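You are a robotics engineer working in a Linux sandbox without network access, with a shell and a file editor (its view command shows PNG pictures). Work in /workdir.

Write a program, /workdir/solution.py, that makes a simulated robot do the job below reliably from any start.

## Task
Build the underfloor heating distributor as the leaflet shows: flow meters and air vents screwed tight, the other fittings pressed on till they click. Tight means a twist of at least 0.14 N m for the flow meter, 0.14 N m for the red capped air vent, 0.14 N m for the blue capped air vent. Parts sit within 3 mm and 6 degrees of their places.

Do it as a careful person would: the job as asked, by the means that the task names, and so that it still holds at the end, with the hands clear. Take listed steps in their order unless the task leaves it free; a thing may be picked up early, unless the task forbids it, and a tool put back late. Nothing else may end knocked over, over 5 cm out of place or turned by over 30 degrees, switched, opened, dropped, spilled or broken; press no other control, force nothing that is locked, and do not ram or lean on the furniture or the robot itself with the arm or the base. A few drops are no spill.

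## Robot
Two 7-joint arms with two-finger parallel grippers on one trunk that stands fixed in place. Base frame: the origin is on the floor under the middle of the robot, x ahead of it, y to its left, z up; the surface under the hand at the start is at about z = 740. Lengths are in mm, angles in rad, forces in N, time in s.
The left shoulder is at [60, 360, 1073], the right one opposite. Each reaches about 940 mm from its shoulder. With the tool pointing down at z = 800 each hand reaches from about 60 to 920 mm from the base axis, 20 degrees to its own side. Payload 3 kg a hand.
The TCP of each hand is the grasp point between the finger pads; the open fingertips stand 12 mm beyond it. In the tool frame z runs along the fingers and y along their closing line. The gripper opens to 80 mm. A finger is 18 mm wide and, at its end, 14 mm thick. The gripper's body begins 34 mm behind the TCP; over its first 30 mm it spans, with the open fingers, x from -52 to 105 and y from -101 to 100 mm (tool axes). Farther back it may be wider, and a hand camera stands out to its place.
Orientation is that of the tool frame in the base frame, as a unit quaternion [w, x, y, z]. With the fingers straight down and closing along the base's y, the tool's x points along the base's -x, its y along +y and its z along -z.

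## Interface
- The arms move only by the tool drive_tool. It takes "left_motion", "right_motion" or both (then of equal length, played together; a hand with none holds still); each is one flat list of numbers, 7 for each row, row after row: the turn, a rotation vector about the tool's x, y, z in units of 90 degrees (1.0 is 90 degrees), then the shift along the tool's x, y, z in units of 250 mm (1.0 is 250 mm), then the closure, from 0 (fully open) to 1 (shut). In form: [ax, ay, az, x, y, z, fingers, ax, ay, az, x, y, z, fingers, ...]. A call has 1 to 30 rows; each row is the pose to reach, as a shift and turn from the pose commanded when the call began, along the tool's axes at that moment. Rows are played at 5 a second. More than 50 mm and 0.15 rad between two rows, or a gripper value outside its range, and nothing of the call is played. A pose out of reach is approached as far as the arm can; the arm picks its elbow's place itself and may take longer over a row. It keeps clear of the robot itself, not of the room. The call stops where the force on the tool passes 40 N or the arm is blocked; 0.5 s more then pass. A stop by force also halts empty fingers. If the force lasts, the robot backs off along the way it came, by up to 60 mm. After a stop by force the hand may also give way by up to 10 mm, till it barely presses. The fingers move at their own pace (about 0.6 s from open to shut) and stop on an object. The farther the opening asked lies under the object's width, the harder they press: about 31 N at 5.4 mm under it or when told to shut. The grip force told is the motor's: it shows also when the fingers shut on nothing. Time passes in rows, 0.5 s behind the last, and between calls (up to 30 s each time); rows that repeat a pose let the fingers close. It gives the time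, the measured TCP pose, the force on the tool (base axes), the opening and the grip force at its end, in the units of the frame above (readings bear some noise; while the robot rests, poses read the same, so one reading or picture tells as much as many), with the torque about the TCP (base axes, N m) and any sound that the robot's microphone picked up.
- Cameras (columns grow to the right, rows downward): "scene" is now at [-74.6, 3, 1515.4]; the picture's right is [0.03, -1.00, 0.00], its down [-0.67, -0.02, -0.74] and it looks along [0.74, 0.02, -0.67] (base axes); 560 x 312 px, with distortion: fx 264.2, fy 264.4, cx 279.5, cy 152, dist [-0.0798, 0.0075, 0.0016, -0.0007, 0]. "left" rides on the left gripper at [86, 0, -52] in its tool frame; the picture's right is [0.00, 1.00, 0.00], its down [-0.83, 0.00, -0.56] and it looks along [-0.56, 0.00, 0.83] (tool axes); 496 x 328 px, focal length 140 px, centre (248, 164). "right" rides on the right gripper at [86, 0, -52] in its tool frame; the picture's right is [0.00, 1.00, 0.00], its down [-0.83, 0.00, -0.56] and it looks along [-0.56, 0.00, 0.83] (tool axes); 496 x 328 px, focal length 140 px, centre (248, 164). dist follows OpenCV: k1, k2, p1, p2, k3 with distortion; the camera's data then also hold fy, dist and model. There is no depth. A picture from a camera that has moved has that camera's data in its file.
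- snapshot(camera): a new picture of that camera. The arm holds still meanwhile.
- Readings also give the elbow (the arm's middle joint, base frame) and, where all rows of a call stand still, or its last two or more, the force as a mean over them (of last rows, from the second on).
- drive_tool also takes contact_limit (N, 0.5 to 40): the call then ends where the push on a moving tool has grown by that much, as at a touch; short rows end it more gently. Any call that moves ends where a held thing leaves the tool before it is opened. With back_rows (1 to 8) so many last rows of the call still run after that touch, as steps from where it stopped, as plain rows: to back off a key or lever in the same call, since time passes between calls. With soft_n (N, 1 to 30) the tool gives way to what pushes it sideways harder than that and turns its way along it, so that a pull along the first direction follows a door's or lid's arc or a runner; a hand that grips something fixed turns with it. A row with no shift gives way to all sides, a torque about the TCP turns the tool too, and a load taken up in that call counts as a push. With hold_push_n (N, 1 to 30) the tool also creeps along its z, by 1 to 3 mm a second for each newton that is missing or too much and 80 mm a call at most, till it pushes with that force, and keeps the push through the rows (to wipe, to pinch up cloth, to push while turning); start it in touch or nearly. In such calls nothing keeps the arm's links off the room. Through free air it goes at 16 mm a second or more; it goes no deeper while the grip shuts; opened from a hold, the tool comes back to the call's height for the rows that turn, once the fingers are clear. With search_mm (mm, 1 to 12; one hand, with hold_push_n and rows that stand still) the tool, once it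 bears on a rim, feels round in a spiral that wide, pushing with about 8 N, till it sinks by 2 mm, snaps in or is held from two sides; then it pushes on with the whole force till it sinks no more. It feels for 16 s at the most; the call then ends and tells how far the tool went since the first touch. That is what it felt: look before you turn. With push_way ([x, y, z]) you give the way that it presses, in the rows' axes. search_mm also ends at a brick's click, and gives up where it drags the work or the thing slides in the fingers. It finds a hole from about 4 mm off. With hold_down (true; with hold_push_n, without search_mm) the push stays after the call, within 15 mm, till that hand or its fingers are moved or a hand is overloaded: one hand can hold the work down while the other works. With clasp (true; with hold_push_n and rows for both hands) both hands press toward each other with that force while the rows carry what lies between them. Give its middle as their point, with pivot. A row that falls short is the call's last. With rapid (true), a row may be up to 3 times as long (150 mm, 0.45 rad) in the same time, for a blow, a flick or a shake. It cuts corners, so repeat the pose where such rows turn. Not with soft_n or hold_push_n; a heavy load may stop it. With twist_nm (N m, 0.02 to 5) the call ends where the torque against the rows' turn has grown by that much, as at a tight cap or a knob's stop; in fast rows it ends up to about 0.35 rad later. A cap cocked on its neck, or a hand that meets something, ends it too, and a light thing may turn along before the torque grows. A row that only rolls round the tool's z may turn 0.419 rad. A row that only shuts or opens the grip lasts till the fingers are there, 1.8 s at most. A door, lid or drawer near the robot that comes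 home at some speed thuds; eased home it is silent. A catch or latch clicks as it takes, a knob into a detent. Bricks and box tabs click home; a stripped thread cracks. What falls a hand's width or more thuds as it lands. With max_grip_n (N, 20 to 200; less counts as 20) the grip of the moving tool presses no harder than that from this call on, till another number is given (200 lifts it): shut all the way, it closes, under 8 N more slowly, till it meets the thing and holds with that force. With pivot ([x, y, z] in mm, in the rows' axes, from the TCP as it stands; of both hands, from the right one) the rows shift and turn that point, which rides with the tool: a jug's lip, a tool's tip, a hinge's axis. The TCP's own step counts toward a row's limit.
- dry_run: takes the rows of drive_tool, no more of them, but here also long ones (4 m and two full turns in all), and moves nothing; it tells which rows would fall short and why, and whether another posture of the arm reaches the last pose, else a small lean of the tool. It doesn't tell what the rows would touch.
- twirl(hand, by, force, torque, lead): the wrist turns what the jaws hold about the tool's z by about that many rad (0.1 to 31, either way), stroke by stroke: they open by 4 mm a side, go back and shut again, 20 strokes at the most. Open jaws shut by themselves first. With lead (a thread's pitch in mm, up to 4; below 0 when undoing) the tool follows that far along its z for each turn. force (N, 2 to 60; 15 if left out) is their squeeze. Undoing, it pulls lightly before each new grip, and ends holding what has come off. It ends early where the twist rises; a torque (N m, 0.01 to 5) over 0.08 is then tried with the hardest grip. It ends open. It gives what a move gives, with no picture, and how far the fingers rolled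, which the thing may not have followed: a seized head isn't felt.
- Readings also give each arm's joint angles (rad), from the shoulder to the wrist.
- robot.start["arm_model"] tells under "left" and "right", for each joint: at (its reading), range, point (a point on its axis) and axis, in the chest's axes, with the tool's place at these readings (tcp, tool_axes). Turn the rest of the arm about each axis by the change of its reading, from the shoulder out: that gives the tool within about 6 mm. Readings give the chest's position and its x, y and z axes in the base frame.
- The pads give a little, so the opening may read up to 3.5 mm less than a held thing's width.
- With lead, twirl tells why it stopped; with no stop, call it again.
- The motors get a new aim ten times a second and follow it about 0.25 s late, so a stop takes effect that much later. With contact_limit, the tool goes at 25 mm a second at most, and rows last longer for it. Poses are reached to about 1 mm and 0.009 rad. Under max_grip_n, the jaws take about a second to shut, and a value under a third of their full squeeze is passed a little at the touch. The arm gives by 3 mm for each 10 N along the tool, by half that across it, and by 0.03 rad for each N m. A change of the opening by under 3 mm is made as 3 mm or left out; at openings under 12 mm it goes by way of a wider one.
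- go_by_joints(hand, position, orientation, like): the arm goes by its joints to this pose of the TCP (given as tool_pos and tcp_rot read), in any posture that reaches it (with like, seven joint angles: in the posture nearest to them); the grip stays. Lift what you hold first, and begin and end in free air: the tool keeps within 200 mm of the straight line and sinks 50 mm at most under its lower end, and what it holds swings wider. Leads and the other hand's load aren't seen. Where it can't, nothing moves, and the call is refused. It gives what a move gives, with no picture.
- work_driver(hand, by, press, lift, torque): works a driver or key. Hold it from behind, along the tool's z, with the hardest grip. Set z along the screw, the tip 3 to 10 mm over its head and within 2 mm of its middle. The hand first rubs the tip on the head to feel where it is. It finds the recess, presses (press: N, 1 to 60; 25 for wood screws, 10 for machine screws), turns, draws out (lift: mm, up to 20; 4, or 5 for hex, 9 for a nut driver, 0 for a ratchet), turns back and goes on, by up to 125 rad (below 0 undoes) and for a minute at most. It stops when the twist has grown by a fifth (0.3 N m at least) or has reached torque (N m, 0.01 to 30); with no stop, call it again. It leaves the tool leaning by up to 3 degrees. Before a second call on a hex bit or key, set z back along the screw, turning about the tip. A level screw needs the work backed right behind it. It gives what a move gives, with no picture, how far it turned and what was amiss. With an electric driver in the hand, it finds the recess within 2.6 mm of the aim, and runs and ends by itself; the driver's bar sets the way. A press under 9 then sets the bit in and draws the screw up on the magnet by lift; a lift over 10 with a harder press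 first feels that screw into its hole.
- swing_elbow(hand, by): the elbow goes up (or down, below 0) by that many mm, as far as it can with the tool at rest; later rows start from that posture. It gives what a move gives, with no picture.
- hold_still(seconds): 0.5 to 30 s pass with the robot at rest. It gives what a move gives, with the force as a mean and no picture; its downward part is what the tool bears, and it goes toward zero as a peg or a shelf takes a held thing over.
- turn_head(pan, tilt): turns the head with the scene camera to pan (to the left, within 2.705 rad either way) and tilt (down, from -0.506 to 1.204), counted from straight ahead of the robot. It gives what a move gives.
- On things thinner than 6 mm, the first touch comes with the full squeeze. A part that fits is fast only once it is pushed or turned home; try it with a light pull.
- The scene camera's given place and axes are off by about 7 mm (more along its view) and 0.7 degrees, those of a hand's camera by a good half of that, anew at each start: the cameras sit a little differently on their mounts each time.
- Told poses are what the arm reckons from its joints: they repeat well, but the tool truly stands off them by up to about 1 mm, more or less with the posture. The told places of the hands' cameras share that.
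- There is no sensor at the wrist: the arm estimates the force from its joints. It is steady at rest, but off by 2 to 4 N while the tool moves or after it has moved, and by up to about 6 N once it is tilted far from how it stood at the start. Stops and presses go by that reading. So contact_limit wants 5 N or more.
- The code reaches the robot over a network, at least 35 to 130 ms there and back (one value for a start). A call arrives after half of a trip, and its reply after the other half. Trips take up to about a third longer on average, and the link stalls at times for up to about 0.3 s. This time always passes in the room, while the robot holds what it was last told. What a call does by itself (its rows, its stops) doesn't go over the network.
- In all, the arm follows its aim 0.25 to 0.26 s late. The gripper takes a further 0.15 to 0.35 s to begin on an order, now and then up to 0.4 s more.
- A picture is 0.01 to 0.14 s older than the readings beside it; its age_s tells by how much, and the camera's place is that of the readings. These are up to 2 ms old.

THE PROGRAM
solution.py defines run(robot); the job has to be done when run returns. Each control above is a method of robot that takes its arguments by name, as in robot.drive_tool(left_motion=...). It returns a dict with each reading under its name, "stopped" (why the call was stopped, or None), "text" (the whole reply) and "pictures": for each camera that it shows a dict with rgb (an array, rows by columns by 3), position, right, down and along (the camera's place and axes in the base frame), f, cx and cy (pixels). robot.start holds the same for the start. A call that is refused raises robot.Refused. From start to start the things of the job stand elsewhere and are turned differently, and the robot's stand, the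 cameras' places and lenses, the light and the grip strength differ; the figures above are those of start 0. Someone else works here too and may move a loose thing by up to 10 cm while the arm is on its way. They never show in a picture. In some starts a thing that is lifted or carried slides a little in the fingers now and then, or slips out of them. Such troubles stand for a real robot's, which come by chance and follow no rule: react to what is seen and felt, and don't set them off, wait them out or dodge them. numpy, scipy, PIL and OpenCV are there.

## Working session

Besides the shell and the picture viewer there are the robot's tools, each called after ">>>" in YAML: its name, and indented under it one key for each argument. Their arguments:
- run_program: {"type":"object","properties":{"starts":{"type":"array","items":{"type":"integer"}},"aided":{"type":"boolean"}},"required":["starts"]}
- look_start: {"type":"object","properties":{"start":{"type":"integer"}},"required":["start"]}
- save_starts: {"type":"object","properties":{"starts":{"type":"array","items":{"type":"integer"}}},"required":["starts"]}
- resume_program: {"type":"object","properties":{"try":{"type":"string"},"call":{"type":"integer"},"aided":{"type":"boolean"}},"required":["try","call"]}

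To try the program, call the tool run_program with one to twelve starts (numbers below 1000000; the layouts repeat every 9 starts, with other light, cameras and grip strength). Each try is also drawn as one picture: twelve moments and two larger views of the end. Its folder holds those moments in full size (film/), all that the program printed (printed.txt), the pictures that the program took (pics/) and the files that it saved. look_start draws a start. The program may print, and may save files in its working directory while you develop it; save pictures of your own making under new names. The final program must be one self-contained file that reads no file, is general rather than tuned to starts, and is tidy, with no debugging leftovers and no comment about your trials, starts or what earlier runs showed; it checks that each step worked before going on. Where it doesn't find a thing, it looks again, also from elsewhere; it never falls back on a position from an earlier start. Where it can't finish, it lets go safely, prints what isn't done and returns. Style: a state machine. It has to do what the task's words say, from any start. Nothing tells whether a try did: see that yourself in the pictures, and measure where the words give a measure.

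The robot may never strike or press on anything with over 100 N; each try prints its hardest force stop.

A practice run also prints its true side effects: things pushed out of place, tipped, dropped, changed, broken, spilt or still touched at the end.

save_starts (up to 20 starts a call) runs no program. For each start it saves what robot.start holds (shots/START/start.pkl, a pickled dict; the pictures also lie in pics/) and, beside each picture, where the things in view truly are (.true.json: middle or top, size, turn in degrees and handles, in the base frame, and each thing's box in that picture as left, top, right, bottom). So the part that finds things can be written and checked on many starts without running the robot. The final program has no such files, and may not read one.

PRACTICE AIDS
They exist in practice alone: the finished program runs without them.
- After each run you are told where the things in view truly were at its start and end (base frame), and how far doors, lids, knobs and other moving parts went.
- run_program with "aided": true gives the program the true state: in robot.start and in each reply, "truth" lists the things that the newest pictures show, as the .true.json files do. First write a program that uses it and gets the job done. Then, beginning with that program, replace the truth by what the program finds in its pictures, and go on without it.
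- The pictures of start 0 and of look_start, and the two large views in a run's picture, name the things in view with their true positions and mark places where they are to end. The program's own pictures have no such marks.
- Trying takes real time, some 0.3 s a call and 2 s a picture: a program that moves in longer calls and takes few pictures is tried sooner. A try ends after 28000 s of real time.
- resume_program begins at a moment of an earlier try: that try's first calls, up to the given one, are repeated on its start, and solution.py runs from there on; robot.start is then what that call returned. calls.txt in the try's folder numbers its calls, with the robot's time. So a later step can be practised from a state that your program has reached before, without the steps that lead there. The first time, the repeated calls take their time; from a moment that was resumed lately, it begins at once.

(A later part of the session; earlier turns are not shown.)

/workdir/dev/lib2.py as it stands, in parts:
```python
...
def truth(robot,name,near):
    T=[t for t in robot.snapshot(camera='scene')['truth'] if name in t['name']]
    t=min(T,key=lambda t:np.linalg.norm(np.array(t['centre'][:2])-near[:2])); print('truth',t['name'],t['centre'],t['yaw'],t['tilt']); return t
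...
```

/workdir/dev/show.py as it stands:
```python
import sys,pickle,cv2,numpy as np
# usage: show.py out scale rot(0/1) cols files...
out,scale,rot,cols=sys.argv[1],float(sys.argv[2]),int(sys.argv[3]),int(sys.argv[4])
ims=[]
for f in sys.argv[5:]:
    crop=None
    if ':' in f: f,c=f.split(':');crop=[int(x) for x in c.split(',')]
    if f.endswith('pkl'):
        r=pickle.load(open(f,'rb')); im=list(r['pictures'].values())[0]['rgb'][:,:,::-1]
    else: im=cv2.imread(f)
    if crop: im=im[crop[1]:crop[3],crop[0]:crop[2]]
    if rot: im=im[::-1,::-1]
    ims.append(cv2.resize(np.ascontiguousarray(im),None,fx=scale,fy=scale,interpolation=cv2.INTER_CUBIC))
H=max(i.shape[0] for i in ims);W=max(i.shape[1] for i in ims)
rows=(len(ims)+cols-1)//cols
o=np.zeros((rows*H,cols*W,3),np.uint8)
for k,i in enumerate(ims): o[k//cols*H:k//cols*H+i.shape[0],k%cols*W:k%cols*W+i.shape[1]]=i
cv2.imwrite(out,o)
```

>>> resume_program:
  try: "018_start0"
  call: 668
  aided: true

```text
start 0: the program ran to its end; ended at 872 s after 97 calls; force stops 0; side effects: none; picture: runs/019_start0/film.png
truly, at the start (base frame, mm): red banded manifold bar middle [930.0, 258.0, 778.0], turned -90.0 degrees; blue banded manifold bar middle [930.0, -267.0, 778.0], turned -90.0 degrees; bar clamp middle [566.0, 288.0, 747.0], turned -123.0 degrees; bar clamp middle [606.0, 342.0, 747.0], turned -94.0 degrees; bar clamp middle [598.0, -376.0, 747.0], turned -52.0 degrees; bar clamp middle [744.0, -388.0, 747.0], turned -95.0 degrees; flow meter middle [729.0, 214.0, 769.0], turned -76.0 degrees; flow meter middle [835.0, 234.0, 769.0], turned -120.0 degrees; flow meter middle [856.0, 337.0, 769.0], turned -126.0 degrees; valve actuator middle [847.0, -238.0, 765.0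], turned -81.0 degrees; valve actuator middle [746.0, -205.0, 765.0], turned -112.0 degrees; valve actuator middle [857.0, -348.0, 765.0], turned -60.0 degrees; red capped air vent middle [764.0, 160.0, 764.0], turned -65.0 degrees; blue capped air vent middle [833.0, -167.0, 764.0], turned -117.0 degrees; red dial thermometer middle [730.0, 291.0, 751.0], turned -97.0 degrees; blue dial thermometer middle [734.0, -290.0, 751.0], turned -63.0 degrees
truly, at the end (base frame, mm): red banded manifold bar middle [806.0, -1.0, 820.0], turned -90.0 degrees; blue banded manifold bar middle [710.0, -2.0, 792.0], turned -90.0 degrees; bar clamp middle [806.0, 63.0, 848.0], turned -90.0 degrees; bar clamp middle [710.0, 63.0, 820.0], turned -90.0 degrees; bar clamp middle [710.0, -113.0, 820.0], turned -90.0 degrees; bar clamp middle [806.0, -113.0, 848.0], turned -90.0 degrees; flow meter middle [806.0, 24.0, 870.0], turned -137.0 degrees; flow meter middle [835.0, 234.0, 769.0], turned -120.0 degrees; flow meter middle [856.0, 337.0, 769.0], turned -126.0 degrees; valve actuator middle [847.0, -238.0, 765.0], turned -81.0 degrees; valve actuator middle [746.0, -205.0, 765.0], turned -112.0 degrees; valve actuator middle [710.0, -26.0, 838.0], turned -61.0 degrees; red capped air vent middle [764.0, 160.0, 764.0], turned -65.0 degrees; blue capped air vent middle [833.0, -167.0, 764.0], turned -117.0 degrees; red dial thermometer middle [807.0, 102.0, 851.0], turned -159.0 degrees; blue dial thermometer middle [734.0, -290.0, 751.0], turned -63.0 degrees
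789.0 prof 28 left [820.3 410.7 771.4] yaw -0.0 F [1.1, -0.6, 2.1] T [0.15, 0.0, 0.07] o 37.1 30.9 | []
792.8 prof 24 left [820.5 409.3 767.4] yaw -0.0 F [0.7, 0.0, 1.8] T [0.17, -0.05, -0.11] o 37.6 31.6 | []
796.9 prof 20 left [819.4 410.3 763.5] yaw -0.0 F [1.4, 0.5, 1.8] T [0.09, -0.06, -0.1] o 38.1 30.9 | []
801.1 prof 11 left [820.1 410.1 754.3] yaw -0.0 F [1.7, 0.6, 2.2] T [-0.06, 0.15, -0.12] o 38.4 31.2 | []
805.0 prof 15 left [820.5 410.1 758.8] yaw -0.0 F [1.5, -0.7, 1.5] T [0.15, 0.03, -0.04] o 38.4 31.1 | []
window 4 0.4,0.5>0.7,0.7:10.4 | 4 -0.9,0.2>-1.2,0.1:10.5 | 4 1.1,0.7>0.8,0.5:10.4 | 4 -2.4,-0.4>-2.3,-0.4:10.5 | 2 1.9,0.2>2.1,0.1:10.3 | 1 -3.1,0.1>-3.0,-0.3:10.5 | 2 3.1,-0.1>3.1,-0.8:10.3 | 1 -0.2,-2.1>-0.5,-2.2:10.4 | 4 0.1,2.3>-0.2,2.2:10.3
866.8 touch left [709.9 148.2 840.8] yaw -60.3 F [1.2, 0.2, 1.6] T [0.14, 0.03, 0.01] o 38.4 31.0 | ["stopped in row 6 (left hand): touch;  row's line, as far along as the tool got"]
869.2 press left [711.  148.  840.6] yaw -60.3 F [0.6, -0.2, 5.4] T [0.11, 0.0, -0.16] o 38.4 31.0 | ["stopped in row 9 (left hand): touch;  row's line, as far along as the tool got"]
[]
```

```bash
cd /workdir; R=runs/019_start0; python3 dev/show.py v/a.png 2.2 1 3 $R/w00.pkl:148,60,348,260 $R/w0.pkl:148,100,348,300 $R/w1.pkl:148,100,348,300 $R/w2.pkl:148,100,348,300 $R/w3.pkl:148,100,348,300 $R/w4.pkl:148,60,348,260 runs/018_start0/a1.pkl:148,100,348,300 runs/018_start0/a2.pkl:148,100,348,300 runs/018_start0/t1.pkl:148,100,348,300
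```

```text
(no output)
```

View /workdir/v/a.png

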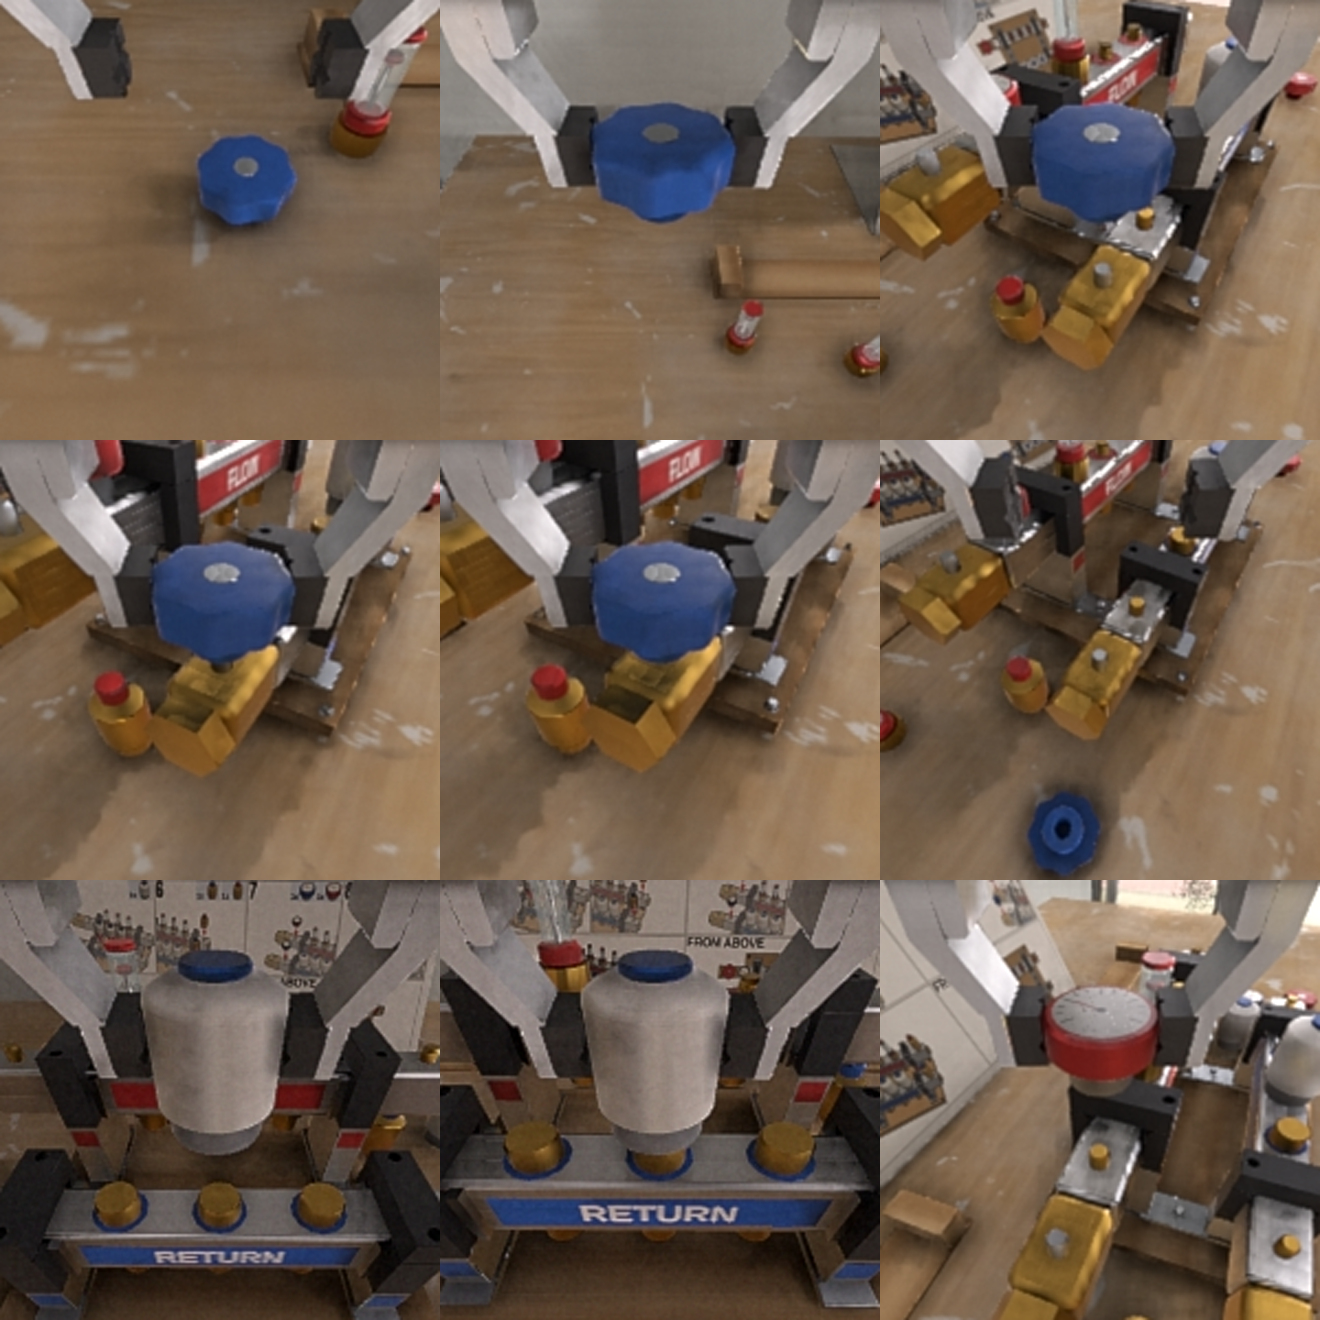

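```bash
cd /workdir
ls runs/019_start0/pics | head -20; ls runs/018_start0/pics | wc -l; cat runs/019_start0/pics/$(ls runs/019_start0/pics | grep -v true | grep json | tail -1); df -h /workdir | tail -1; python3 - <<'EOF'
import json,glob
for n in range(9):
    T={}
    for f in glob.glob('shots/%d/pics/*.true.json'%n):
        d=json.load(open(f)); d=d['things'] if isinstance(d,dict) else d
        for t in d: T[(t['name'],tuple(t['centre']))]=t
    ab={'red banded manifold bar':'RB','blue banded manifold bar':'BB','bar clamp':'c','flow meter':'f','valve actuator':'a','red capped air vent':'rv','blue capped air vent':'bv','red dial thermometer':'rt','blue dial thermometer':'bt','red handwheel':'rw','blue handwheel':'bw','leaflet':'L'}
    print(n,' '.join('%s(%d,%d)'%(ab.get(k[0],k[0]),k[1][0],k[1][1]) for k in sorted(T)), set(t['foot_top_z'][0] for t in T.values()))
EOF
```

```text
736_left.json
736_left.png
753_left.json
753_left.png
757_left.json
757_left.png
763_left.json
763_left.png
825_left.json
825_left.png
828_left.json
828_left.png
829_left.json
829_left.png
46
{"position": [665.8, 224.7, 961.8], "right": [0.8675, 0.4975, 0.0006], "down": [0.4092, -0.7141, 0.568], "along": [0.283, -0.4924, -0.823], "f": 140.1, "cx": 248.0, "cy": 164.0, "age_s": 0.029}/dev/vda        252G  1.6G   80G   2% /
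0 c(566,288) c(598,-376) c(606,342) c(744,-388) BB(930,-267) bv(833,-167) bt(734,-290) f(729,214) f(835,234) f(856,337) RB(930,258) rv(764,160) rt(730,291) a(746,-205) a(847,-238) a(857,-348) {748.0, 740.0}
1 c(596,-377) c(598,-257) c(681,322) c(687,383) BB(930,-267) bv(676,-242) bt(664,-300) f(724,259) f(841,362) f(860,299) RB(930,258) rv(841,179) rt(759,330) a(754,-202) a(839,-314) a(843,-381) {748.0, 740.0}
2 c(560,254) c(564,328) c(631,-473) c(689,-292) BB(930,-267) bv(650,-234) bt(795,-263) f(835,139) f(848,378) f(849,243) RB(930,258) rv(755,197) rt(801,320) a(738,-198) a(828,-186) a(858,-429) {748.0, 740.0}
3 c(586,-233) c(603,346) c(619,510) c(670,-271) BB(930,-166) bv(692,-182) bt(758,-223) f(779,284) f(857,494) f(859,424) RB(930,359) rv(822,215) rt(700,393) a(764,-112) a(824,-140) a(833,-206) {748.0, 740.0}
4 c(579,-348) c(655,434) c(693,241) c(748,-493) BB(930,-267) bv(753,-177) bt(698,-322) f(774,130) f(799,226) f(836,350) RB(930,258) rv(718,168) rt(705,305) a(775,-258) a(839,-257) a(860,-363) {748.0, 740.0}
5 c(566,419) c(701,-395) c(742,324) c(783,-399) BB(930,-267) bv(702,-276) bt(639,-331) f(730,264) f(790,252) f(844,387) RB(930,258) rv(770,170) rt(824,323) a(825,-209) a(848,-357) a(855,-295) {748.0, 740.0}
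6 c(578,-406) c(580,-295) c(582,432) c(764,291) BB(930,-267) bv(686,-231) bt(801,-346) f(767,219) f(834,345) f(858,240) RB(930,258) rv(638,108) rt(683,310) a(845,-428) a(845,-200) a(851,-265) {748.0, 740.0}
7 c(561,316) c(664,-356) c(678,255) c(692,-464) BB(930,-267) bv(662,-228) bt(777,-330) f(785,197) f(837,429) f(839,266) RB(930,258) rv(726,188) rt(781,316) a(732,-240) a(832,-167) a(844,-259) {748.0, 740.0}
8 c(568,-323) c(569,225) c(653,-423) c(817,460) BB(930,-266) bv(693,-243) bt(772,-330) f(818,161) f(835,232) f(847,401) RB(930,259) rv(734,199) rt(853,289) a(787,-183) a(815,-255) a(837,-432) {748.0, 740.0}
```

```bash
mkdir -p /workdir/dev/src && cd /workdir && cat > dev/src/00_head.py <<'EOF'
"""Builds the underfloor heating distributor in the order of its leaflet.

Lengths are in mm, angles in degrees unless noted, and places are in the robot's base frame.
"""
from dataclasses import dataclass

import cv2
import numpy as np
from scipy.optimize import least_squares
from scipy.spatial.transform import Rotation

# ---------------------------------------------------------------- geometry

UP = np.array([0.0, 0.0, 1.0])
DOWN = np.diag([-1.0, 1.0, -1.0])       # fingers down, closing along the base's y
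SIGN = {"left": 1, "right": -1}


def vec(*values):
    return np.array(values, float)


def turn(axes, angles):
    return Rotation.from_euler(axes, angles, degrees=True).as_matrix()


def tool(yaw, lean=0.0, roll=0.0):
    """Orientation of a tool that points down, rolled, leaning forward and then yawed."""
    return turn("ZYX", [yaw, -lean, roll]) @ DOWN


def tool_angles(rot):
    yaw, pitch, roll = Rotation.from_matrix(rot @ DOWN).as_euler("ZYX", degrees=True)
    return vec(yaw, -pitch, roll)


def wrap(angle, period=360.0):
    return (angle + period / 2) % period - period / 2


def flat(point):
    return vec(point[0], point[1], 0.0)


def apart(a, b):
    return float(np.hypot(a[0] - b[0], a[1] - b[1]))


class Trouble(Exception):
    """A step did not go as planned."""

EOF
cat > dev/proto.py <<'EOF'
import pickle
np.set_printoptions(precision=1,suppress=True,linewidth=200)
def box_points(lo,hi,step):
    ax=[np.linspace(a,b,max(2,int(np.ceil((b-a)/step))+1)) for a,b in zip(lo,hi)]
    P=np.stack(np.meshgrid(*ax,indexing='ij'),-1).reshape(-1,3)
    return P[((P==lo)|(P==hi)).any(1)]
BODY=np.vstack([box_points(vec(-20,-102,-50),vec(20,102,-34),8),box_points(vec(-31,-102,-90),vec(31,102,-50),14),box_points(vec(-52,-16,-81),vec(-20,16,-44),8),box_points(vec(20,-13,-70),vec(108,13,-42),9)])
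def gripper_points(w):
    F=box_points(vec(-9,0,-34),vec(9,14,12),4.7); F[:,1]+=w/2+np.clip(-F[:,2]/26,0,1)*12*F[:,1]/14
    return np.vstack([F,F*vec(1,-1,1),BODY])
def clearance(P,obs,T=740):
    d=P[:,2].min()-T+8
    for (x,y,yaw,hx,hy,r,top) in obs:
        c,s=np.cos(np.radians(yaw)),np.sin(np.radians(yaw)); u,v=P[:,0]-x,P[:,1]-y
        a,b=abs(c*u+s*v)-hx,abs(c*v-s*u)-hy
        h=np.hypot(np.maximum(a,0),np.maximum(b,0))+np.minimum(np.maximum(a,b),0)-r; z=P[:,2]-top
        d=min(d,(np.hypot(np.maximum(h,0),np.maximum(z,0))+np.minimum(np.maximum(h,z),0)).min())
    return d
def reachable(h,p,R):
    sh=vec(60,360*SIGN[h],1073); d=p-207*R[:,2]-sh; a=d@R[:,2]
    az=np.degrees(np.arctan2(p[1]-sh[1],p[0]-sh[0]))
    return np.hypot(np.sqrt(d@d-a*a)-88,a)<710 and SIGN[h]*(tool_angles(R)[0]-az)<105
class Hand:
    def __init__(s,robot,h): s.r=robot; s.h=h; s.read(robot.start); s.w=80
    def read(s,r):
        h=s.h; s.last=r; s.p=vec(*r[h+'_tool_pos']); q=r[h+'_tcp_rot']; s.R=Rotation.from_quat([*q[1:],q[0]]).as_matrix(); s.o=r[h+'_opening']; s.stop=r.get('stopped')
        if 'heard' in r['text'] or (s.stop and 'as much as' not in s.stop) or 'out of reach' in r['text']: print('  !',r['time'],s.p,s.o,[l[:120] for l in r['text'].split('\n') if 'heard' in l or 'stopped' in l or 'reach' in l])
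    def play(s,poses,**kw):
        rows=[float(x) for p,R,w in poses for x in (*Rotation.from_matrix(s.R.T@R).as_rotvec()/(np.pi/2),*s.R.T@(p-s.p)/250,1-w/80)]
        s.w=poses[-1][2]; s.read(s.r.drive_tool(**{s.h+'_motion':rows},**kw))
    def move(s,p,R=None,step=40,w=None,**kw):
        R=s.R if R is None else R; w=s.w if w is None else w
        while True:
            a,b=tool_angles(s.R),tool_angles(R); n=int(max(np.linalg.norm(p-s.p)/step,np.linalg.norm(a-b)/7.5))+1
            s.play([(s.p+(p-s.p)*k/n,tool(*(a+(b-a)*k/n)),w) for k in range(1,min(n,30)+1)],**kw)
            if n<=30 or s.stop or 'out of reach' in s.last['text']: return
    def jaws(s,w): s.play([(s.p,s.R,w)]*2)
    def snap(s,tag):
        r=s.r.snapshot(camera=s.h); r['state']={k:v for k,v in s.last.items() if k!='pictures'}; r['tag']=tag
        Hand.n+=1; pickle.dump(r,open('%03d_%s.pkl'%(Hand.n,tag),'wb')); return r.get('truth',[])
Hand.n=0
SURVEY=[(560,260,900,0,0,0),(760,130,930,0,10,0),(760,400,920,0,10,0),(720,330,900,70,0,0),(720,260,900,-80,0,0),(560,200,880,-70,-20,0),(520,180,860,0,-25,0),(520,280,870,0,0,25),(520,160,870,0,0,-25),(560,220,860,60,15,0)]
KIND={'clamp':(13.5,20,14),'flow':(38,14,59),'actuator':(32,39,51),'vent':(25,29,49),'thermo':(15,34,22),'wheel':(15,40,22)}
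def kind(t): return next((k for k in KIND if k in t['name']),None)
def obstacle(t):
    x,y,z=t['centre']; k=kind(t)
    if k=='clamp' or 'bar' in t['name']: return (x,y,t['yaw'],t['size'][0]/2,t['size'][1]/2,0,t['foot_top_z'][1])
    return (x,y,0,0,0,t['size'][0]/2,t['foot_top_z'][1])
def run(robot):
    H={h:Hand(robot,h) for h in SIGN}; things=[]; rng=np.random.default_rng(1)
    for h,a in H.items():
        s=SIGN[h]
        for x,y,z,yaw,lean,roll in SURVEY:
            a.move(vec(x,s*y,z),tool(s*yaw,lean,s*roll))
            for t in a.snap('survey'):
                if 'leaflet' not in t['name'] and not any(u['name']==t['name'] and apart(u['centre'],t['centre'])<15 for u in things): things.append(t)
        a.move(vec(480,s*450,950),DOWN)
    print(len(things),'things'); yb=[t for t in things if 'red banded' in t['name']][0]['centre'][1]-282.5
    fixed=[(758,yb,0,97,124,0,752),(710,yb,0,28,98,0,820),(806,yb,0,28,98,0,848)]
    def rel(a,name):
        T=[t for t in a.snap('held') if t['name']==name]
        if not T: return 'unseen'
        t=min(T,key=lambda t:np.linalg.norm(vec(*t['centre'])-a.p)); return '%s t%d o%.1f'%(vec(*t['centre'])-a.p,t['tilt'],a.o)
    def carry(a,t,p,R,op):
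        out=[]; a.move(p+60*UP,R,step=20); out.append(rel(a,t['name'])); a.move(flat(p)+950*UP,R)
        a.move(vec(720,yb+SIGN[a.h]*(30 if kind(t) else 0),950),R); out.append(rel(a,t['name']))
        a.move(flat(p)+950*UP,R); a.move(p+25*UP,R); out.append(rel(a,t['name'])); a.move(p,R,step=5,contact_limit=8); a.jaws(op)
        print(a.last['time'],a.h[0],t['name'],' | '.join(out))
    for h,name in (('left','red banded'),('right','blue banded')):
        a=H[h]; s=SIGN[h]; t=[t for t in things if name in t['name']][0]; obs=[obstacle(u) for u in things if u is not t]+fixed; best=None
        for tilt in (35,38):
          for lean in (0,12,-12):
            for dy in range(-30,40,6):
                R=turn('y',-tilt)@turn('x',lean)@tool(s*90); p=vec(*t['centre'])+vec(0,dy,4)-3.5*R[:,2]
                if not reachable(h,p,R): continue
                c=min(min(clearance(gripper_points(60)@R.T+p-d*R[:,2],obs) for d in (0,25,50)),10)-abs(dy)*.05
                if best is None or c>best[0]: best=c,p,R
        if best is None or best[0]<2: print('no grasp',name,best and best[0]); continue
        _,p,R=best; a.move(vec(780,p[1],950),R,w=60); a.move(p-80*R[:,2],R); a.snap('barhover'); a.move(p-30*R[:,2],R); a.move(p,R,step=10,contact_limit=8); a.jaws(0); carry(a,t,p,R,60)
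        a.move(p-80*R[:,2],R); a.move(vec(480,s*450,950),DOWN)
    order=sorted([t for t in things if kind(t)],key=lambda t:list(KIND).index(kind(t)))
    for t in order:
        k=kind(t); hg,w,top=KIND[k]; h='left' if t['centre'][1]>yb else 'right'; a=H[h]
        for tr in range(3):
            obs=[obstacle(u) for u in things if u is not t and apart(u['centre'],t['centre'])<330]+fixed; G=gripper_points(w+14); best=None
            for lean in (0,8,15,22):
                for yaw in ([wrap(t['yaw']+90,180)] if k=='clamp' else range(-90,91,15)):
                    R=tool(yaw,lean); p=flat(t['centre'])+(740+hg)*UP-3.5*R[:,2]
                    if not (reachable(h,p,R) and reachable(h,flat(p)+950*UP,R)): continue
                    c=min(clearance(G@R.T+p,obs),8)+rng.random()*2
                    if best is None or c>best[0]: best=c,p,R
            if best is None or best[0]<3: print('no grasp',t['name'],t['centre'],best and best[0]); break
            _,p,R=best; a.move(flat(a.p)+950*UP); a.move(flat(p)+950*UP,R,w=w+14); a.move(flat(p)+(740+top+35)*UP,R)
            def moved(T):
                T=[u for u in T if u['name']==t['name'] and not any(v is not t and v['name']==u['name'] and apart(v['centre'],u['centre'])<15 for v in things)]
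                if not T: return False
                u=min(T,key=lambda u:apart(u['centre'],t['centre']))
                if apart(u['centre'],t['centre'])>2: print('moved',t['name'],t['centre'],u['centre'],u['tilt'],a.p); t.update(u); return True
            if moved(a.snap('hover')): continue
            a.move(p,R,step=10,contact_limit=8)
            if moved(a.snap('down')): continue
            a.jaws(0)
            if a.o<5: print('empty'); a.jaws(w+14); continue
            carry(a,t,p,R,w+14); a.move(p+70*UP,R); moved(a.snap('after')); break
        a.move(flat(a.p)+950*UP); a.move(vec(520,SIGN[h]*420,950),DOWN)
EOF
cat dev/src/00_head.py dev/proto.py > solution.py
```

```text
(no output)
```

>>> run_program:
  starts: [1,2]
  aided: true

```text
start 1: the program ran to its end; ended at 527 s after 393 calls; force stops 1, the hardest at 132 N; side effects: none; picture: runs/020_start1/film.png
truly, at the start (base frame, mm): red banded manifold bar middle [930.0, 258.0, 778.0], turned -90.0 degrees; blue banded manifold bar middle [930.0, -267.0, 778.0], turned -90.0 degrees; bar clamp middle [681.0, 322.0, 747.0], turned -118.0 degrees; bar clamp middle [687.0, 383.0, 747.0], turned -119.0 degrees; bar clamp middle [598.0, -257.0, 747.0], turned -86.0 degrees; bar clamp middle [596.0, -377.0, 747.0], turned -115.0 degrees; flow meter middle [724.0, 259.0, 769.0], turned -112.0 degrees; flow meter middle [860.0, 299.0, 769.0], turned -88.0 degrees; flow meter middle [841.0, 362.0, 769.0], turned -109.0 degrees; valve actuator middle [754.0, -202.0, 765.0], turned -108.0 degrees; valve actuator middle [839.0, -314.0, 765.0], turned -112.0 degrees; valve actuator middle [843.0, -381.0, 765.0], turned -66.0 degrees; red capped air vent middle [841.0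, 179.0, 764.0], turned -54.0 degrees; blue capped air vent middle [676.0, -242.0, 764.0], turned -112.0 degrees; red dial thermometer middle [759.0, 330.0, 751.0], turned -90.0 degrees; blue dial thermometer middle [664.0, -300.0, 751.0], turned -83.0 degrees
truly, at the end (base frame, mm): red banded manifold bar middle [931.0, 258.0, 778.0], turned -90.0 degrees; blue banded manifold bar middle [931.0, -266.0, 778.0], turned -90.0 degrees; bar clamp middle [681.0, 323.0, 747.0], turned -118.0 degrees; bar clamp middle [686.0, 383.0, 747.0], turned -119.0 degrees; bar clamp middle [597.0, -258.0, 747.0], turned -86.0 degrees; bar clamp middle [596.0, -377.0, 747.0], turned -115.0 degrees; flow meter middle [724.0, 260.0, 769.0], turned -110.0 degrees; flow meter middle [779.0, 262.0, 750.0], turned 29.0 degrees; flow meter middle [842.0, 362.0, 769.0], turned -109.0 degrees; valve actuator middle [754.0, -200.0, 765.0], turned -108.0 degrees; valve actuator middle [847.0, -173.0, 759.0], turned -66.0 degrees; valve actuator middle [845.0, -381.0, 765.0], turned -75.0 degrees; red capped air vent middle [841.0, 179.0, 764.0], turned -54.0 degrees; blue capped air vent middle [676.0, -243.0, 764.0], turned -108.0 degrees; red dial thermometer middle [759.0, 330.0, 751.0], turned -91.0 degrees; blue dial thermometer middle [664.0, -300.0, 751.0], turned -83.0 degrees
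.1] t1 o19.0 | [ 0.9 -1.2 -9.8] t0 o19.0 | [  0.4   0.1 -11.1] t0 o19.0
162.7 l bar clamp [-0.2 -0.7 -9.4] t0 o19.0 | [ 0.1 -1.9 -9.1] t0 o19.0 | [ 0.8  0.  -9.8] t0 o19.0
189.5 r bar clamp [ -0.3   0.6 -10. ] t0 o19.0 | [ -0.2  -0.6 -10.3] t0 o19.0 | [  0.1  -1.4 -11.2] t0 o19.0
215.8 r bar clamp [  0.9  -0.2 -10.4] t0 o19.0 | [  0.8  -0.2 -10.6] t0 o19.0 | [  0.6  -0.6 -10.4] t0 o19.0
243.1 l flow meter [  0.4  -1.  -11.9] t0 o14.3 | [ -0.4  -0.6 -12. ] t0 o14.3 | [ -0.2  -0.4 -12.7] t0 o14.3
  ! 263.7 [737.1  42.7 950.1] 0.0 ['heard: thud', 'stopped in row 8 (left hand): the held thing left the tool; the commanded pose is now the measured one']
272.4 l flow meter [  0.   -0.9 -10.5] t0 o14.3 | [ -13.1  217.3 -181.1] t0 o0.0 | [-17.5  61.7 -37.7] t0 o0.0
moved flow meter [860.0, 299.0, 769.0] [779.0, 262.0, 750.0] 96 [859.5 299.3 850.8]
301.3 l flow meter [ 0.7 -0.7 -9.7] t0 o14.3 | [ -0.1  -0.5 -10.7] t0 o14.3 | [  0.8   0.2 -10.6] t0 o14.3
326.8 r valve actuator [ 1.5  2.4 -9.4] t0 o38.4 | [  0.5   3.4 -10.2] t1 o38.4 | [  0.7   2.8 -10.7] t0 o38.4
  ! 344.4 [ 838.8 -314.2  948.2] 0.0 ['heard: thud', 'stopped in row 3 (right hand): the held thing left the tool; the commanded pose is now the measured one']
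355.8 r valve actuator [ 1.1 -0.8 -9.6] t0 o38.1 | [  35.  -146.1 -185. ] t0 o0.0 | [  3.7 -66.7 -35.5] t0 o0.0
moved valve actuator [839.0, -314.0, 765.0] [847.0, -173.0, 759.0] 90 [ 838.2 -313.3  844.8]
  ! 381.4 [ 842.8 -382.2  802.2] 17.4 ['stopped in row 4 (right hand): the held thing left the tool; the commanded pose is now the measured one']
384.9 r valve actuator [  1.4   0.7 -10.1] t1 o38.1 | [ 0.9  0.  -9.7] t0 o38.1 | [  2.2   1.2 -36.2] t0 o17.4
414.5 l red capped air vent [ 1.5 -1.  -3. ] t1 o28.3 | [ 1.4 -1.1 -3.6] t0 o28.3 | [ 1.1 -0.8 -4.6] t0 o28.3
  ! 431.1 [ 675.  -243.2  827.9] 10.1 ['stopped in row 4 (right hand): the held thing left the tool; the commanded pose is now the measured one']
  ! 438.0 [ 675.8 -243.4  804. ] 0.0 ['stopped in row 4 (right hand): the force on the tool passed its limit at 132 N (the readings are from after the stop); t']
440.7 r blue capped air vent [  1.    0.2 -63.9] t0 o10.1 | [ -43.6 -189.  -185.9] t0 o0.0 | [  1.2   0.4 -39. ] t1 o0.0
467.0 l red dial thermometer [ 0.4  0.9 -8.6] t0 o32.8 | [ 0.1  0.2 -8.3] t1 o32.8 | [ 0.   1.7 -8.2] t0 o32.8
494.5 r blue dial thermometer [ 0.7  0.4 -8.1] t1 o32.5 | [ 0.3  1.  -8.2] t1 o32.5 | [-0.2  0.1 -8.2] t0 o32.5
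522.1 r red handwheel unseen | unseen | unseen

start 2: the program ran to its end; ended at 452 s after 354 calls; force stops 0; side effects: none; picture: runs/020_start2/film.png
truly, at the start (base frame, mm): red banded manifold bar middle [930.0, 258.0, 778.0], turned -90.0 degrees; blue banded manifold bar middle [930.0, -267.0, 778.0], turned -90.0 degrees; bar clamp middle [560.0, 254.0, 747.0], turned -105.0 degrees; bar clamp middle [564.0, 328.0, 747.0], turned -60.0 degrees; bar clamp middle [689.0, -292.0, 747.0], turned -74.0 degrees; bar clamp middle [631.0, -473.0, 747.0], turned -113.0 degrees; flow meter middle [835.0, 139.0, 769.0], turned -78.0 degrees; flow meter middle [849.0, 243.0, 769.0], turned -121.0 degrees; flow meter middle [848.0, 378.0, 769.0], turned -58.0 degrees; valve actuator middle [828.0, -186.0, 765.0], turned -123.0 degrees; valve actuator middle [738.0, -198.0, 765.0], turned -87.0 degrees; valve actuator middle [858.0, -429.0, 765.0], turned -69.0 degrees; red capped air vent middle [755.0, 197.0, 764.0], turned -126.0 degrees; blue capped air vent middle [650.0, -234.0, 764.0], turned -88.0 degrees; red dial thermometer middle [801.0, 320.0, 751.0], turned -81.0 degrees; blue dial thermometer middle [795.0, -263.0, 751.0], turned -126.0 degrees
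truly, at the end (base frame, mm): red banded manifold bar middle [930.0, 258.0, 778.0], turned -90.0 degrees; blue banded manifold bar middle [930.0, -267.0, 778.0], turned -90.0 degrees; bar clamp middle [560.0, 255.0, 747.0], turned -105.0 degrees; bar clamp middle [565.0, 328.0, 747.0], turned -60.0 degrees; bar clamp middle [689.0, -292.0, 747.0], turned -74.0 degrees; bar clamp middle [631.0, -472.0, 747.0], turned -113.0 degrees; flow meter middle [834.0, 140.0, 769.0], turned -75.0 degrees; flow meter middle [849.0, 243.0, 769.0], turned -120.0 degrees; flow meter middle [847.0, 378.0, 769.0], turned -59.0 degrees; valve actuator middle [886.0, -139.0, 759.0], turned 130.0 degrees; valve actuator middle [737.0, -199.0, 765.0], turned -86.0 degrees; valve actuator middle [858.0, -429.0, 765.0], turned -69.0 degrees; red capped air vent middle [755.0, 197.0, 764.0], turned -126.0 degrees; blue capped air vent middle [649.0, -233.0, 764.0], turned -88.0 degrees; red dial thermometer middle [801.0, 320.0, 751.0], turned -77.0 degrees; blue dial thermometer middle [794.0, -262.0, 751.0], turned -125.0 degrees
16 things
no grasp red banded 1.4577060387771936
78.5 r blue banded manifold bar [ 1.1 25.2 -5.5] t0 o44.2 | [ 1.2 24.4 -5.4] t0 o44.2 | [ 1.4 24.3 -5.5] t0 o44.2
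104.2 l bar clamp [  1.5  -0.9 -10.1] t0 o19.1 | [  0.7  -0.6 -10.9] t0 o19.1 | [ 1.5 -0.1 -9.9] t1 o19.1
129.7 l bar clamp [  2.    1.  -11.4] t0 o19.1 | [  1.    0.4 -10.9] t0 o19.1 | [  1.9   1.  -10.9] t0 o19.1
153.3 r bar clamp [ 0.9  0.5 -9.6] t0 o19.1 | [ 1.3  0.8 -9.5] t0 o19.1 | [ 0.4 -0.1 -9.6] t0 o19.1
178.4 r bar clamp [  0.2  -0.1 -10.3] t1 o19.1 | [-0.2 -0.5 -9.8] t0 o19.1 | [ -0.1   0.  -10.1] t0 o19.1
204.0 l flow meter [  0.3   0.1 -11.2] t0 o14.0 | [  0.1   0.1 -12. ] t0 o13.9 | [ -0.2   0.2 -12.9] t0 o13.9
233.2 l flow meter [  1.4  -0.5 -11.6] t1 o13.9 | [  1.   -0.2 -12.1] t0 o13.9 | [  1.3  -0.2 -12.7] t0 o13.9
259.7 l flow meter [  0.4  -0.1 -12.2] t1 o14.0 | [ -0.3  -0.9 -12.3] t0 o14.0 | [  0.   -0.4 -12.7] t0 o14.0
  ! 276.2 [ 826.7 -187.1  835.5] 28.3 ['stopped in row 3 (right hand): the held thing left the tool; the commanded pose is now the measured one']
285.5 r valve actuator [ 57.3  49.1 -75.5] t89 o28.3 | [  17.9 -143.1 -185.5] t0 o0.0 | [ 57.9  48.1 -41.6] t91 o0.0
moved valve actuator [828.0, -186.0, 765.0] [886.0, -139.0, 759.0] 91 [ 826.9 -187.   845. ]
311.5 r valve actuator [ 0.   0.1 -9.9] t0 o38.5 | [  0.1   0.1 -10. ] t0 o38.5 | [ -1.1  -0.1 -10.7] t0 o38.5
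338.1 r valve actuator [ 0.7 -0.6 -9.7] t1 o38.2 | [  0.3   0.3 -10.4] t0 o38.2 | [ -0.2   0.6 -10.3] t0 o38.2
365.6 l red capped air vent [ 0.8  0.5 -4.4] t1 o28.6 | [ 0.5 -0.2 -4.8] t1 o28.6 | [ 0.5 -0.3 -5.3] t0 o28.6
393.6 r blue capped air vent [-0.3  0.9 -3.5] t0 o28.6 | [-0.6  0.8 -4.4] t0 o28.6 | [-0.3  0.5 -4.1] t0 o28.6
419.6 l red dial thermometer [-0.1 -0.7 -7.5] t0 o32.5 | [-0.5 -1.  -7.2] t1 o32.5 | [-0.6 -0.5 -7.3] t0 o32.3
446.5 r blue dial thermometer [-1.9 -0.2 -7.7] t1 o32.8 | [-1.  0. -8.] t0 o32.8 | [-1.3  0.5 -7.4] t1 o32.8
```

```bash
cd /workdir; ls runs | tail -3; cut -c1-220 runs/02[01]*/printed.txt
```

```text
019_start0
020_start1
020_start2
17 things
80.2 l red banded manifold bar [ 1.8  1.7 -6.3] t0 o44.2 | [ 1.4  0.4 -6.7] t0 o44.2 | [ 1.4  0.8 -7.5] t0 o44.2
109.4 r blue banded manifold bar [ 1.9 -6.2 -6.6] t0 o44.2 | [ 2.4 -5.2 -6.7] t0 o44.2 | [ 2.2 -5.9 -6.6] t0 o44.2
135.4 l bar clamp [  1.2  -0.3 -10.1] t1 o19.0 | [ 0.9 -1.2 -9.8] t0 o19.0 | [  0.4   0.1 -11.1] t0 o19.0
162.7 l bar clamp [-0.2 -0.7 -9.4] t0 o19.0 | [ 0.1 -1.9 -9.1] t0 o19.0 | [ 0.8  0.  -9.8] t0 o19.0
189.5 r bar clamp [ -0.3   0.6 -10. ] t0 o19.0 | [ -0.2  -0.6 -10.3] t0 o19.0 | [  0.1  -1.4 -11.2] t0 o19.0
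215.8 r bar clamp [  0.9  -0.2 -10.4] t0 o19.0 | [  0.8  -0.2 -10.6] t0 o19.0 | [  0.6  -0.6 -10.4] t0 o19.0
243.1 l flow meter [  0.4  -1.  -11.9] t0 o14.3 | [ -0.4  -0.6 -12. ] t0 o14.3 | [ -0.2  -0.4 -12.7] t0 o14.3
  ! 263.7 [737.1  42.7 950.1] 0.0 ['heard: thud', 'stopped in row 8 (left hand): the held thing left the tool; the commanded pose is now the measured one']
272.4 l flow meter [  0.   -0.9 -10.5] t0 o14.3 | [ -13.1  217.3 -181.1] t0 o0.0 | [-17.5  61.7 -37.7] t0 o0.0
moved flow meter [860.0, 299.0, 769.0] [779.0, 262.0, 750.0] 96 [859.5 299.3 850.8]
301.3 l flow meter [ 0.7 -0.7 -9.7] t0 o14.3 | [ -0.1  -0.5 -10.7] t0 o14.3 | [  0.8   0.2 -10.6] t0 o14.3
326.8 r valve actuator [ 1.5  2.4 -9.4] t0 o38.4 | [  0.5   3.4 -10.2] t1 o38.4 | [  0.7   2.8 -10.7] t0 o38.4
  ! 344.4 [ 838.8 -314.2  948.2] 0.0 ['heard: thud', 'stopped in row 3 (right hand): the held thing left the tool; the commanded pose is now the measured one']
355.8 r valve actuator [ 1.1 -0.8 -9.6] t0 o38.1 | [  35.  -146.1 -185. ] t0 o0.0 | [  3.7 -66.7 -35.5] t0 o0.0
moved valve actuator [839.0, -314.0, 765.0] [847.0, -173.0, 759.0] 90 [ 838.2 -313.3  844.8]
  ! 381.4 [ 842.8 -382.2  802.2] 17.4 ['stopped in row 4 (right hand): the held thing left the tool; the commanded pose is now the measured one']
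384.9 r valve actuator [  1.4   0.7 -10.1] t1 o38.1 | [ 0.9  0.  -9.7] t0 o38.1 | [  2.2   1.2 -36.2] t0 o17.4
414.5 l red capped air vent [ 1.5 -1.  -3. ] t1 o28.3 | [ 1.4 -1.1 -3.6] t0 o28.3 | [ 1.1 -0.8 -4.6] t0 o28.3
  ! 431.1 [ 675.  -243.2  827.9] 10.1 ['stopped in row 4 (right hand): the held thing left the tool; the commanded pose is now the measured one']
  ! 438.0 [ 675.8 -243.4  804. ] 0.0 ['stopped in row 4 (right hand): the force on the tool passed its limit at 132 N (the readings are from after the stop); t']
440.7 r blue capped air vent [  1.    0.2 -63.9] t0 o10.1 | [ -43.6 -189.  -185.9] t0 o0.0 | [  1.2   0.4 -39. ] t1 o0.0
467.0 l red dial thermometer [ 0.4  0.9 -8.6] t0 o32.8 | [ 0.1  0.2 -8.3] t1 o32.8 | [ 0.   1.7 -8.2] t0 o32.8
494.5 r blue dial thermometer [ 0.7  0.4 -8.1] t1 o32.5 | [ 0.3  1.  -8.2] t1 o32.5 | [-0.2  0.1 -8.2] t0 o32.5
522.1 r red handwheel unseen | unseen | unseen
16 things
no grasp red banded 1.4577060387771936
78.5 r blue banded manifold bar [ 1.1 25.2 -5.5] t0 o44.2 | [ 1.2 24.4 -5.4] t0 o44.2 | [ 1.4 24.3 -5.5] t0 o44.2
104.2 l bar clamp [  1.5  -0.9 -10.1] t0 o19.1 | [  0.7  -0.6 -10.9] t0 o19.1 | [ 1.5 -0.1 -9.9] t1 o19.1
129.7 l bar clamp [  2.    1.  -11.4] t0 o19.1 | [  1.    0.4 -10.9] t0 o19.1 | [  1.9   1.  -10.9] t0 o19.1
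153.3 r bar clamp [ 0.9  0.5 -9.6] t0 o19.1 | [ 1.3  0.8 -9.5] t0 o19.1 | [ 0.4 -0.1 -9.6] t0 o19.1
178.4 r bar clamp [  0.2  -0.1 -10.3] t1 o19.1 | [-0.2 -0.5 -9.8] t0 o19.1 | [ -0.1   0.  -10.1] t0 o19.1
204.0 l flow meter [  0.3   0.1 -11.2] t0 o14.0 | [  0.1   0.1 -12. ] t0 o13.9 | [ -0.2   0.2 -12.9] t0 o13.9
233.2 l flow meter [  1.4  -0.5 -11.6] t1 o13.9 | [  1.   -0.2 -12.1] t0 o13.9 | [  1.3  -0.2 -12.7] t0 o13.9
259.7 l flow meter [  0.4  -0.1 -12.2] t1 o14.0 | [ -0.3  -0.9 -12.3] t0 o14.0 | [  0.   -0.4 -12.7] t0 o14.0
  ! 276.2 [ 826.7 -187.1  835.5] 28.3 ['stopped in row 3 (right hand): the held thing left the tool; the commanded pose is now the measured one']
285.5 r valve actuator [ 57.3  49.1 -75.5] t89 o28.3 | [  17.9 -143.1 -185.5] t0 o0.0 | [ 57.9  48.1 -41.6] t91 o0.0
moved valve actuator [828.0, -186.0, 765.0] [886.0, -139.0, 759.0] 91 [ 826.9 -187.   845. ]
311.5 r valve actuator [ 0.   0.1 -9.9] t0 o38.5 | [  0.1   0.1 -10. ] t0 o38.5 | [ -1.1  -0.1 -10.7] t0 o38.5
338.1 r valve actuator [ 0.7 -0.6 -9.7] t1 o38.2 | [  0.3   0.3 -10.4] t0 o38.2 | [ -0.2   0.6 -10.3] t0 o38.2
365.6 l red capped air vent [ 0.8  0.5 -4.4] t1 o28.6 | [ 0.5 -0.2 -4.8] t1 o28.6 | [ 0.5 -0.3 -5.3] t0 o28.6
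393.6 r blue capped air vent [-0.3  0.9 -3.5] t0 o28.6 | [-0.6  0.8 -4.4] t0 o28.6 | [-0.3  0.5 -4.1] t0 o28.6
419.6 l red dial thermometer [-0.1 -0.7 -7.5] t0 o32.5 | [-0.5 -1.  -7.2] t1 o32.5 | [-0.6 -0.5 -7.3] t0 o32.3
446.5 r blue dial thermometer [-1.9 -0.2 -7.7] t1 o32.8 | [-1.  0. -8.] t0 o32.8 | [-1.3  0.5 -7.4] t1 o32.8
```

```bash
cd /workdir
cd runs/020_start1; ls *.pkl | tr '\n' ' ' | cut -c300-2000; awk '$2>420 && $2<436' calls.txt; cd ../..; python3 - <<'EOF'
import pickle,glob
for f in sorted(glob.glob('runs/020_start1/*.pkl')):
    r=pickle.load(open(f,'rb')); s=r['state']
    if s['stopped'] and 'left the tool' in s['stopped']: print(f); print([l for l in s['text'].split('\n') if 'right' in l or 'heard' in l or 'stop' in l])
EOF
```

```text
 021_barhover.pkl 022_held.pkl 023_held.pkl 024_held.pkl 025_barhover.pkl 026_held.pkl 027_held.pkl 028_held.pkl 029_hover.pkl 030_down.pkl 031_held.pkl 032_held.pkl 033_held.pkl 034_after.pkl 035_hover.pkl 036_down.pkl 037_held.pkl 038_held.pkl 039_held.pkl 040_after.pkl 041_hover.pkl 042_down.pkl 043_held.pkl 044_held.pkl 045_held.pkl 046_after.pkl 047_hover.pkl 048_down.pkl 049_held.pkl 050_held.pkl 051_held.pkl 052_after.pkl 053_hover.pkl 054_down.pkl 055_held.pkl 056_held.pkl 057_held.pkl 058_after.pkl 059_hover.pkl 060_down.pkl 061_held.pkl 062_held.pkl 063_held.pkl 064_after.pkl 065_hover.pkl 066_down.pkl 067_held.pkl 068_held.pkl 069_held.pkl 070_after.pkl 071_hover.pkl 072_down.pkl 073_held.pkl 074_held.pkl 075_held.pkl 076_after.pkl 077_hover.pkl 078_down.pkl 079_held.pkl 080_held.pkl 081_held.pkl 082_after.pkl 083_hover.pkl 084_down.pkl 085_held.pkl 086_held.pkl 087_held.pkl 088_after.pkl 089_hover.pkl 090_down.pkl 091_held.pkl 092_held.pkl 093_held.pkl 094_after.pkl 095_hover.pkl 096_down.pkl 097_held.pkl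 098_held.pkl 099_held.pkl 100_after.pkl 101_hover.pkl 102_down.pkl 103_held.pkl 104_held.pkl 105_held.pkl 106_after.pkl 107_hover.pkl 108_down.pkl 109_held.pkl 110_held.pkl 111_held.pkl 112_after.pkl 113_hover.pkl 114_down.pkl 115_held.pkl 116_held.pkl 117_held.pkl 118_after.pkl 
309 420.1 s drive_tool
310 420.9 s drive_tool
311 423.0 s drive_tool
312 424.4 s drive_tool
313 424.5 s snapshot
314 427.4 s drive_tool
315 427.6 s snapshot
316 429.5 s drive_tool
317 431.1 s drive_tool
318 431.2 s snapshot
319 432.6 s drive_tool
320 434.6 s drive_tool
321 434.7 s snapshot
runs/020_start1/062_held.pkl
['right_tool_pos: [520.5, -420.3, 950.0]', 'right_tcp_rot: [0.002, 0.003, 1.0, 0.002]', 'right_wrist_force: [1.0, -0.2, 0.1]', 'right_ft_torque: [-0.1, -0.02, -0.05]', 'right_opening: 33.9', 'right_finger_force: 0.0', 'right_joint angles: [0.468, -0.077, -0.602, 2.492, -0.061, 0.709, -0.08]', 'right_elbow: [120.0, -382.0, 1392.9]', 'heard: thud', 'stopped in row 8 (left hand): the held thing left the tool; the commanded pose is now the measured one']
runs/020_start1/087_held.pkl
['right_tool_pos: [842.8, -382.2, 802.2]', 'right_tcp_rot: [0.125, -0.257, 0.958, 0.032]', 'right_wrist_force: [0.2, 1.2, 0.5]', 'right_ft_torque: [-0.24, 0.0, 0.0]', 'right_opening: 17.4', 'right_finger_force: 45.1', 'right_joint angles: [0.12, 1.014, -0.225, 1.279, 0.504, 0.688, -0.871]', 'right_elbow: [371.1, -341.0, 1172.0]', "right joints allow a turn about the tool's z of: [3.142, -3.316]", 'stopped in row 4 (right hand): the held thing left the tool; the commanded pose is now the measured one']
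runs/020_start1/097_held.pkl
['right_tool_pos: [675.0, -243.2, 827.9]', 'right_tcp_rot: [0.176, -0.374, 0.907, 0.077]', 'right_wrist_force: [0.1, 0.6, -1.9]', 'right_ft_torque: [-0.12, 0.0, -0.07]', 'right_opening: 10.1', 'right_finger_force: 0.0', 'right_joint angles: [0.309, 0.543, -0.093, 2.063, 0.897, 0.323, -1.374]', 'right_elbow: [285.0, -295.9, 1301.1]', "right joints allow a turn about the tool's z of: [3.665, -3.665]", 'stopped in row 4 (right hand): the held thing left the tool; the commanded pose is now the measured one']
```

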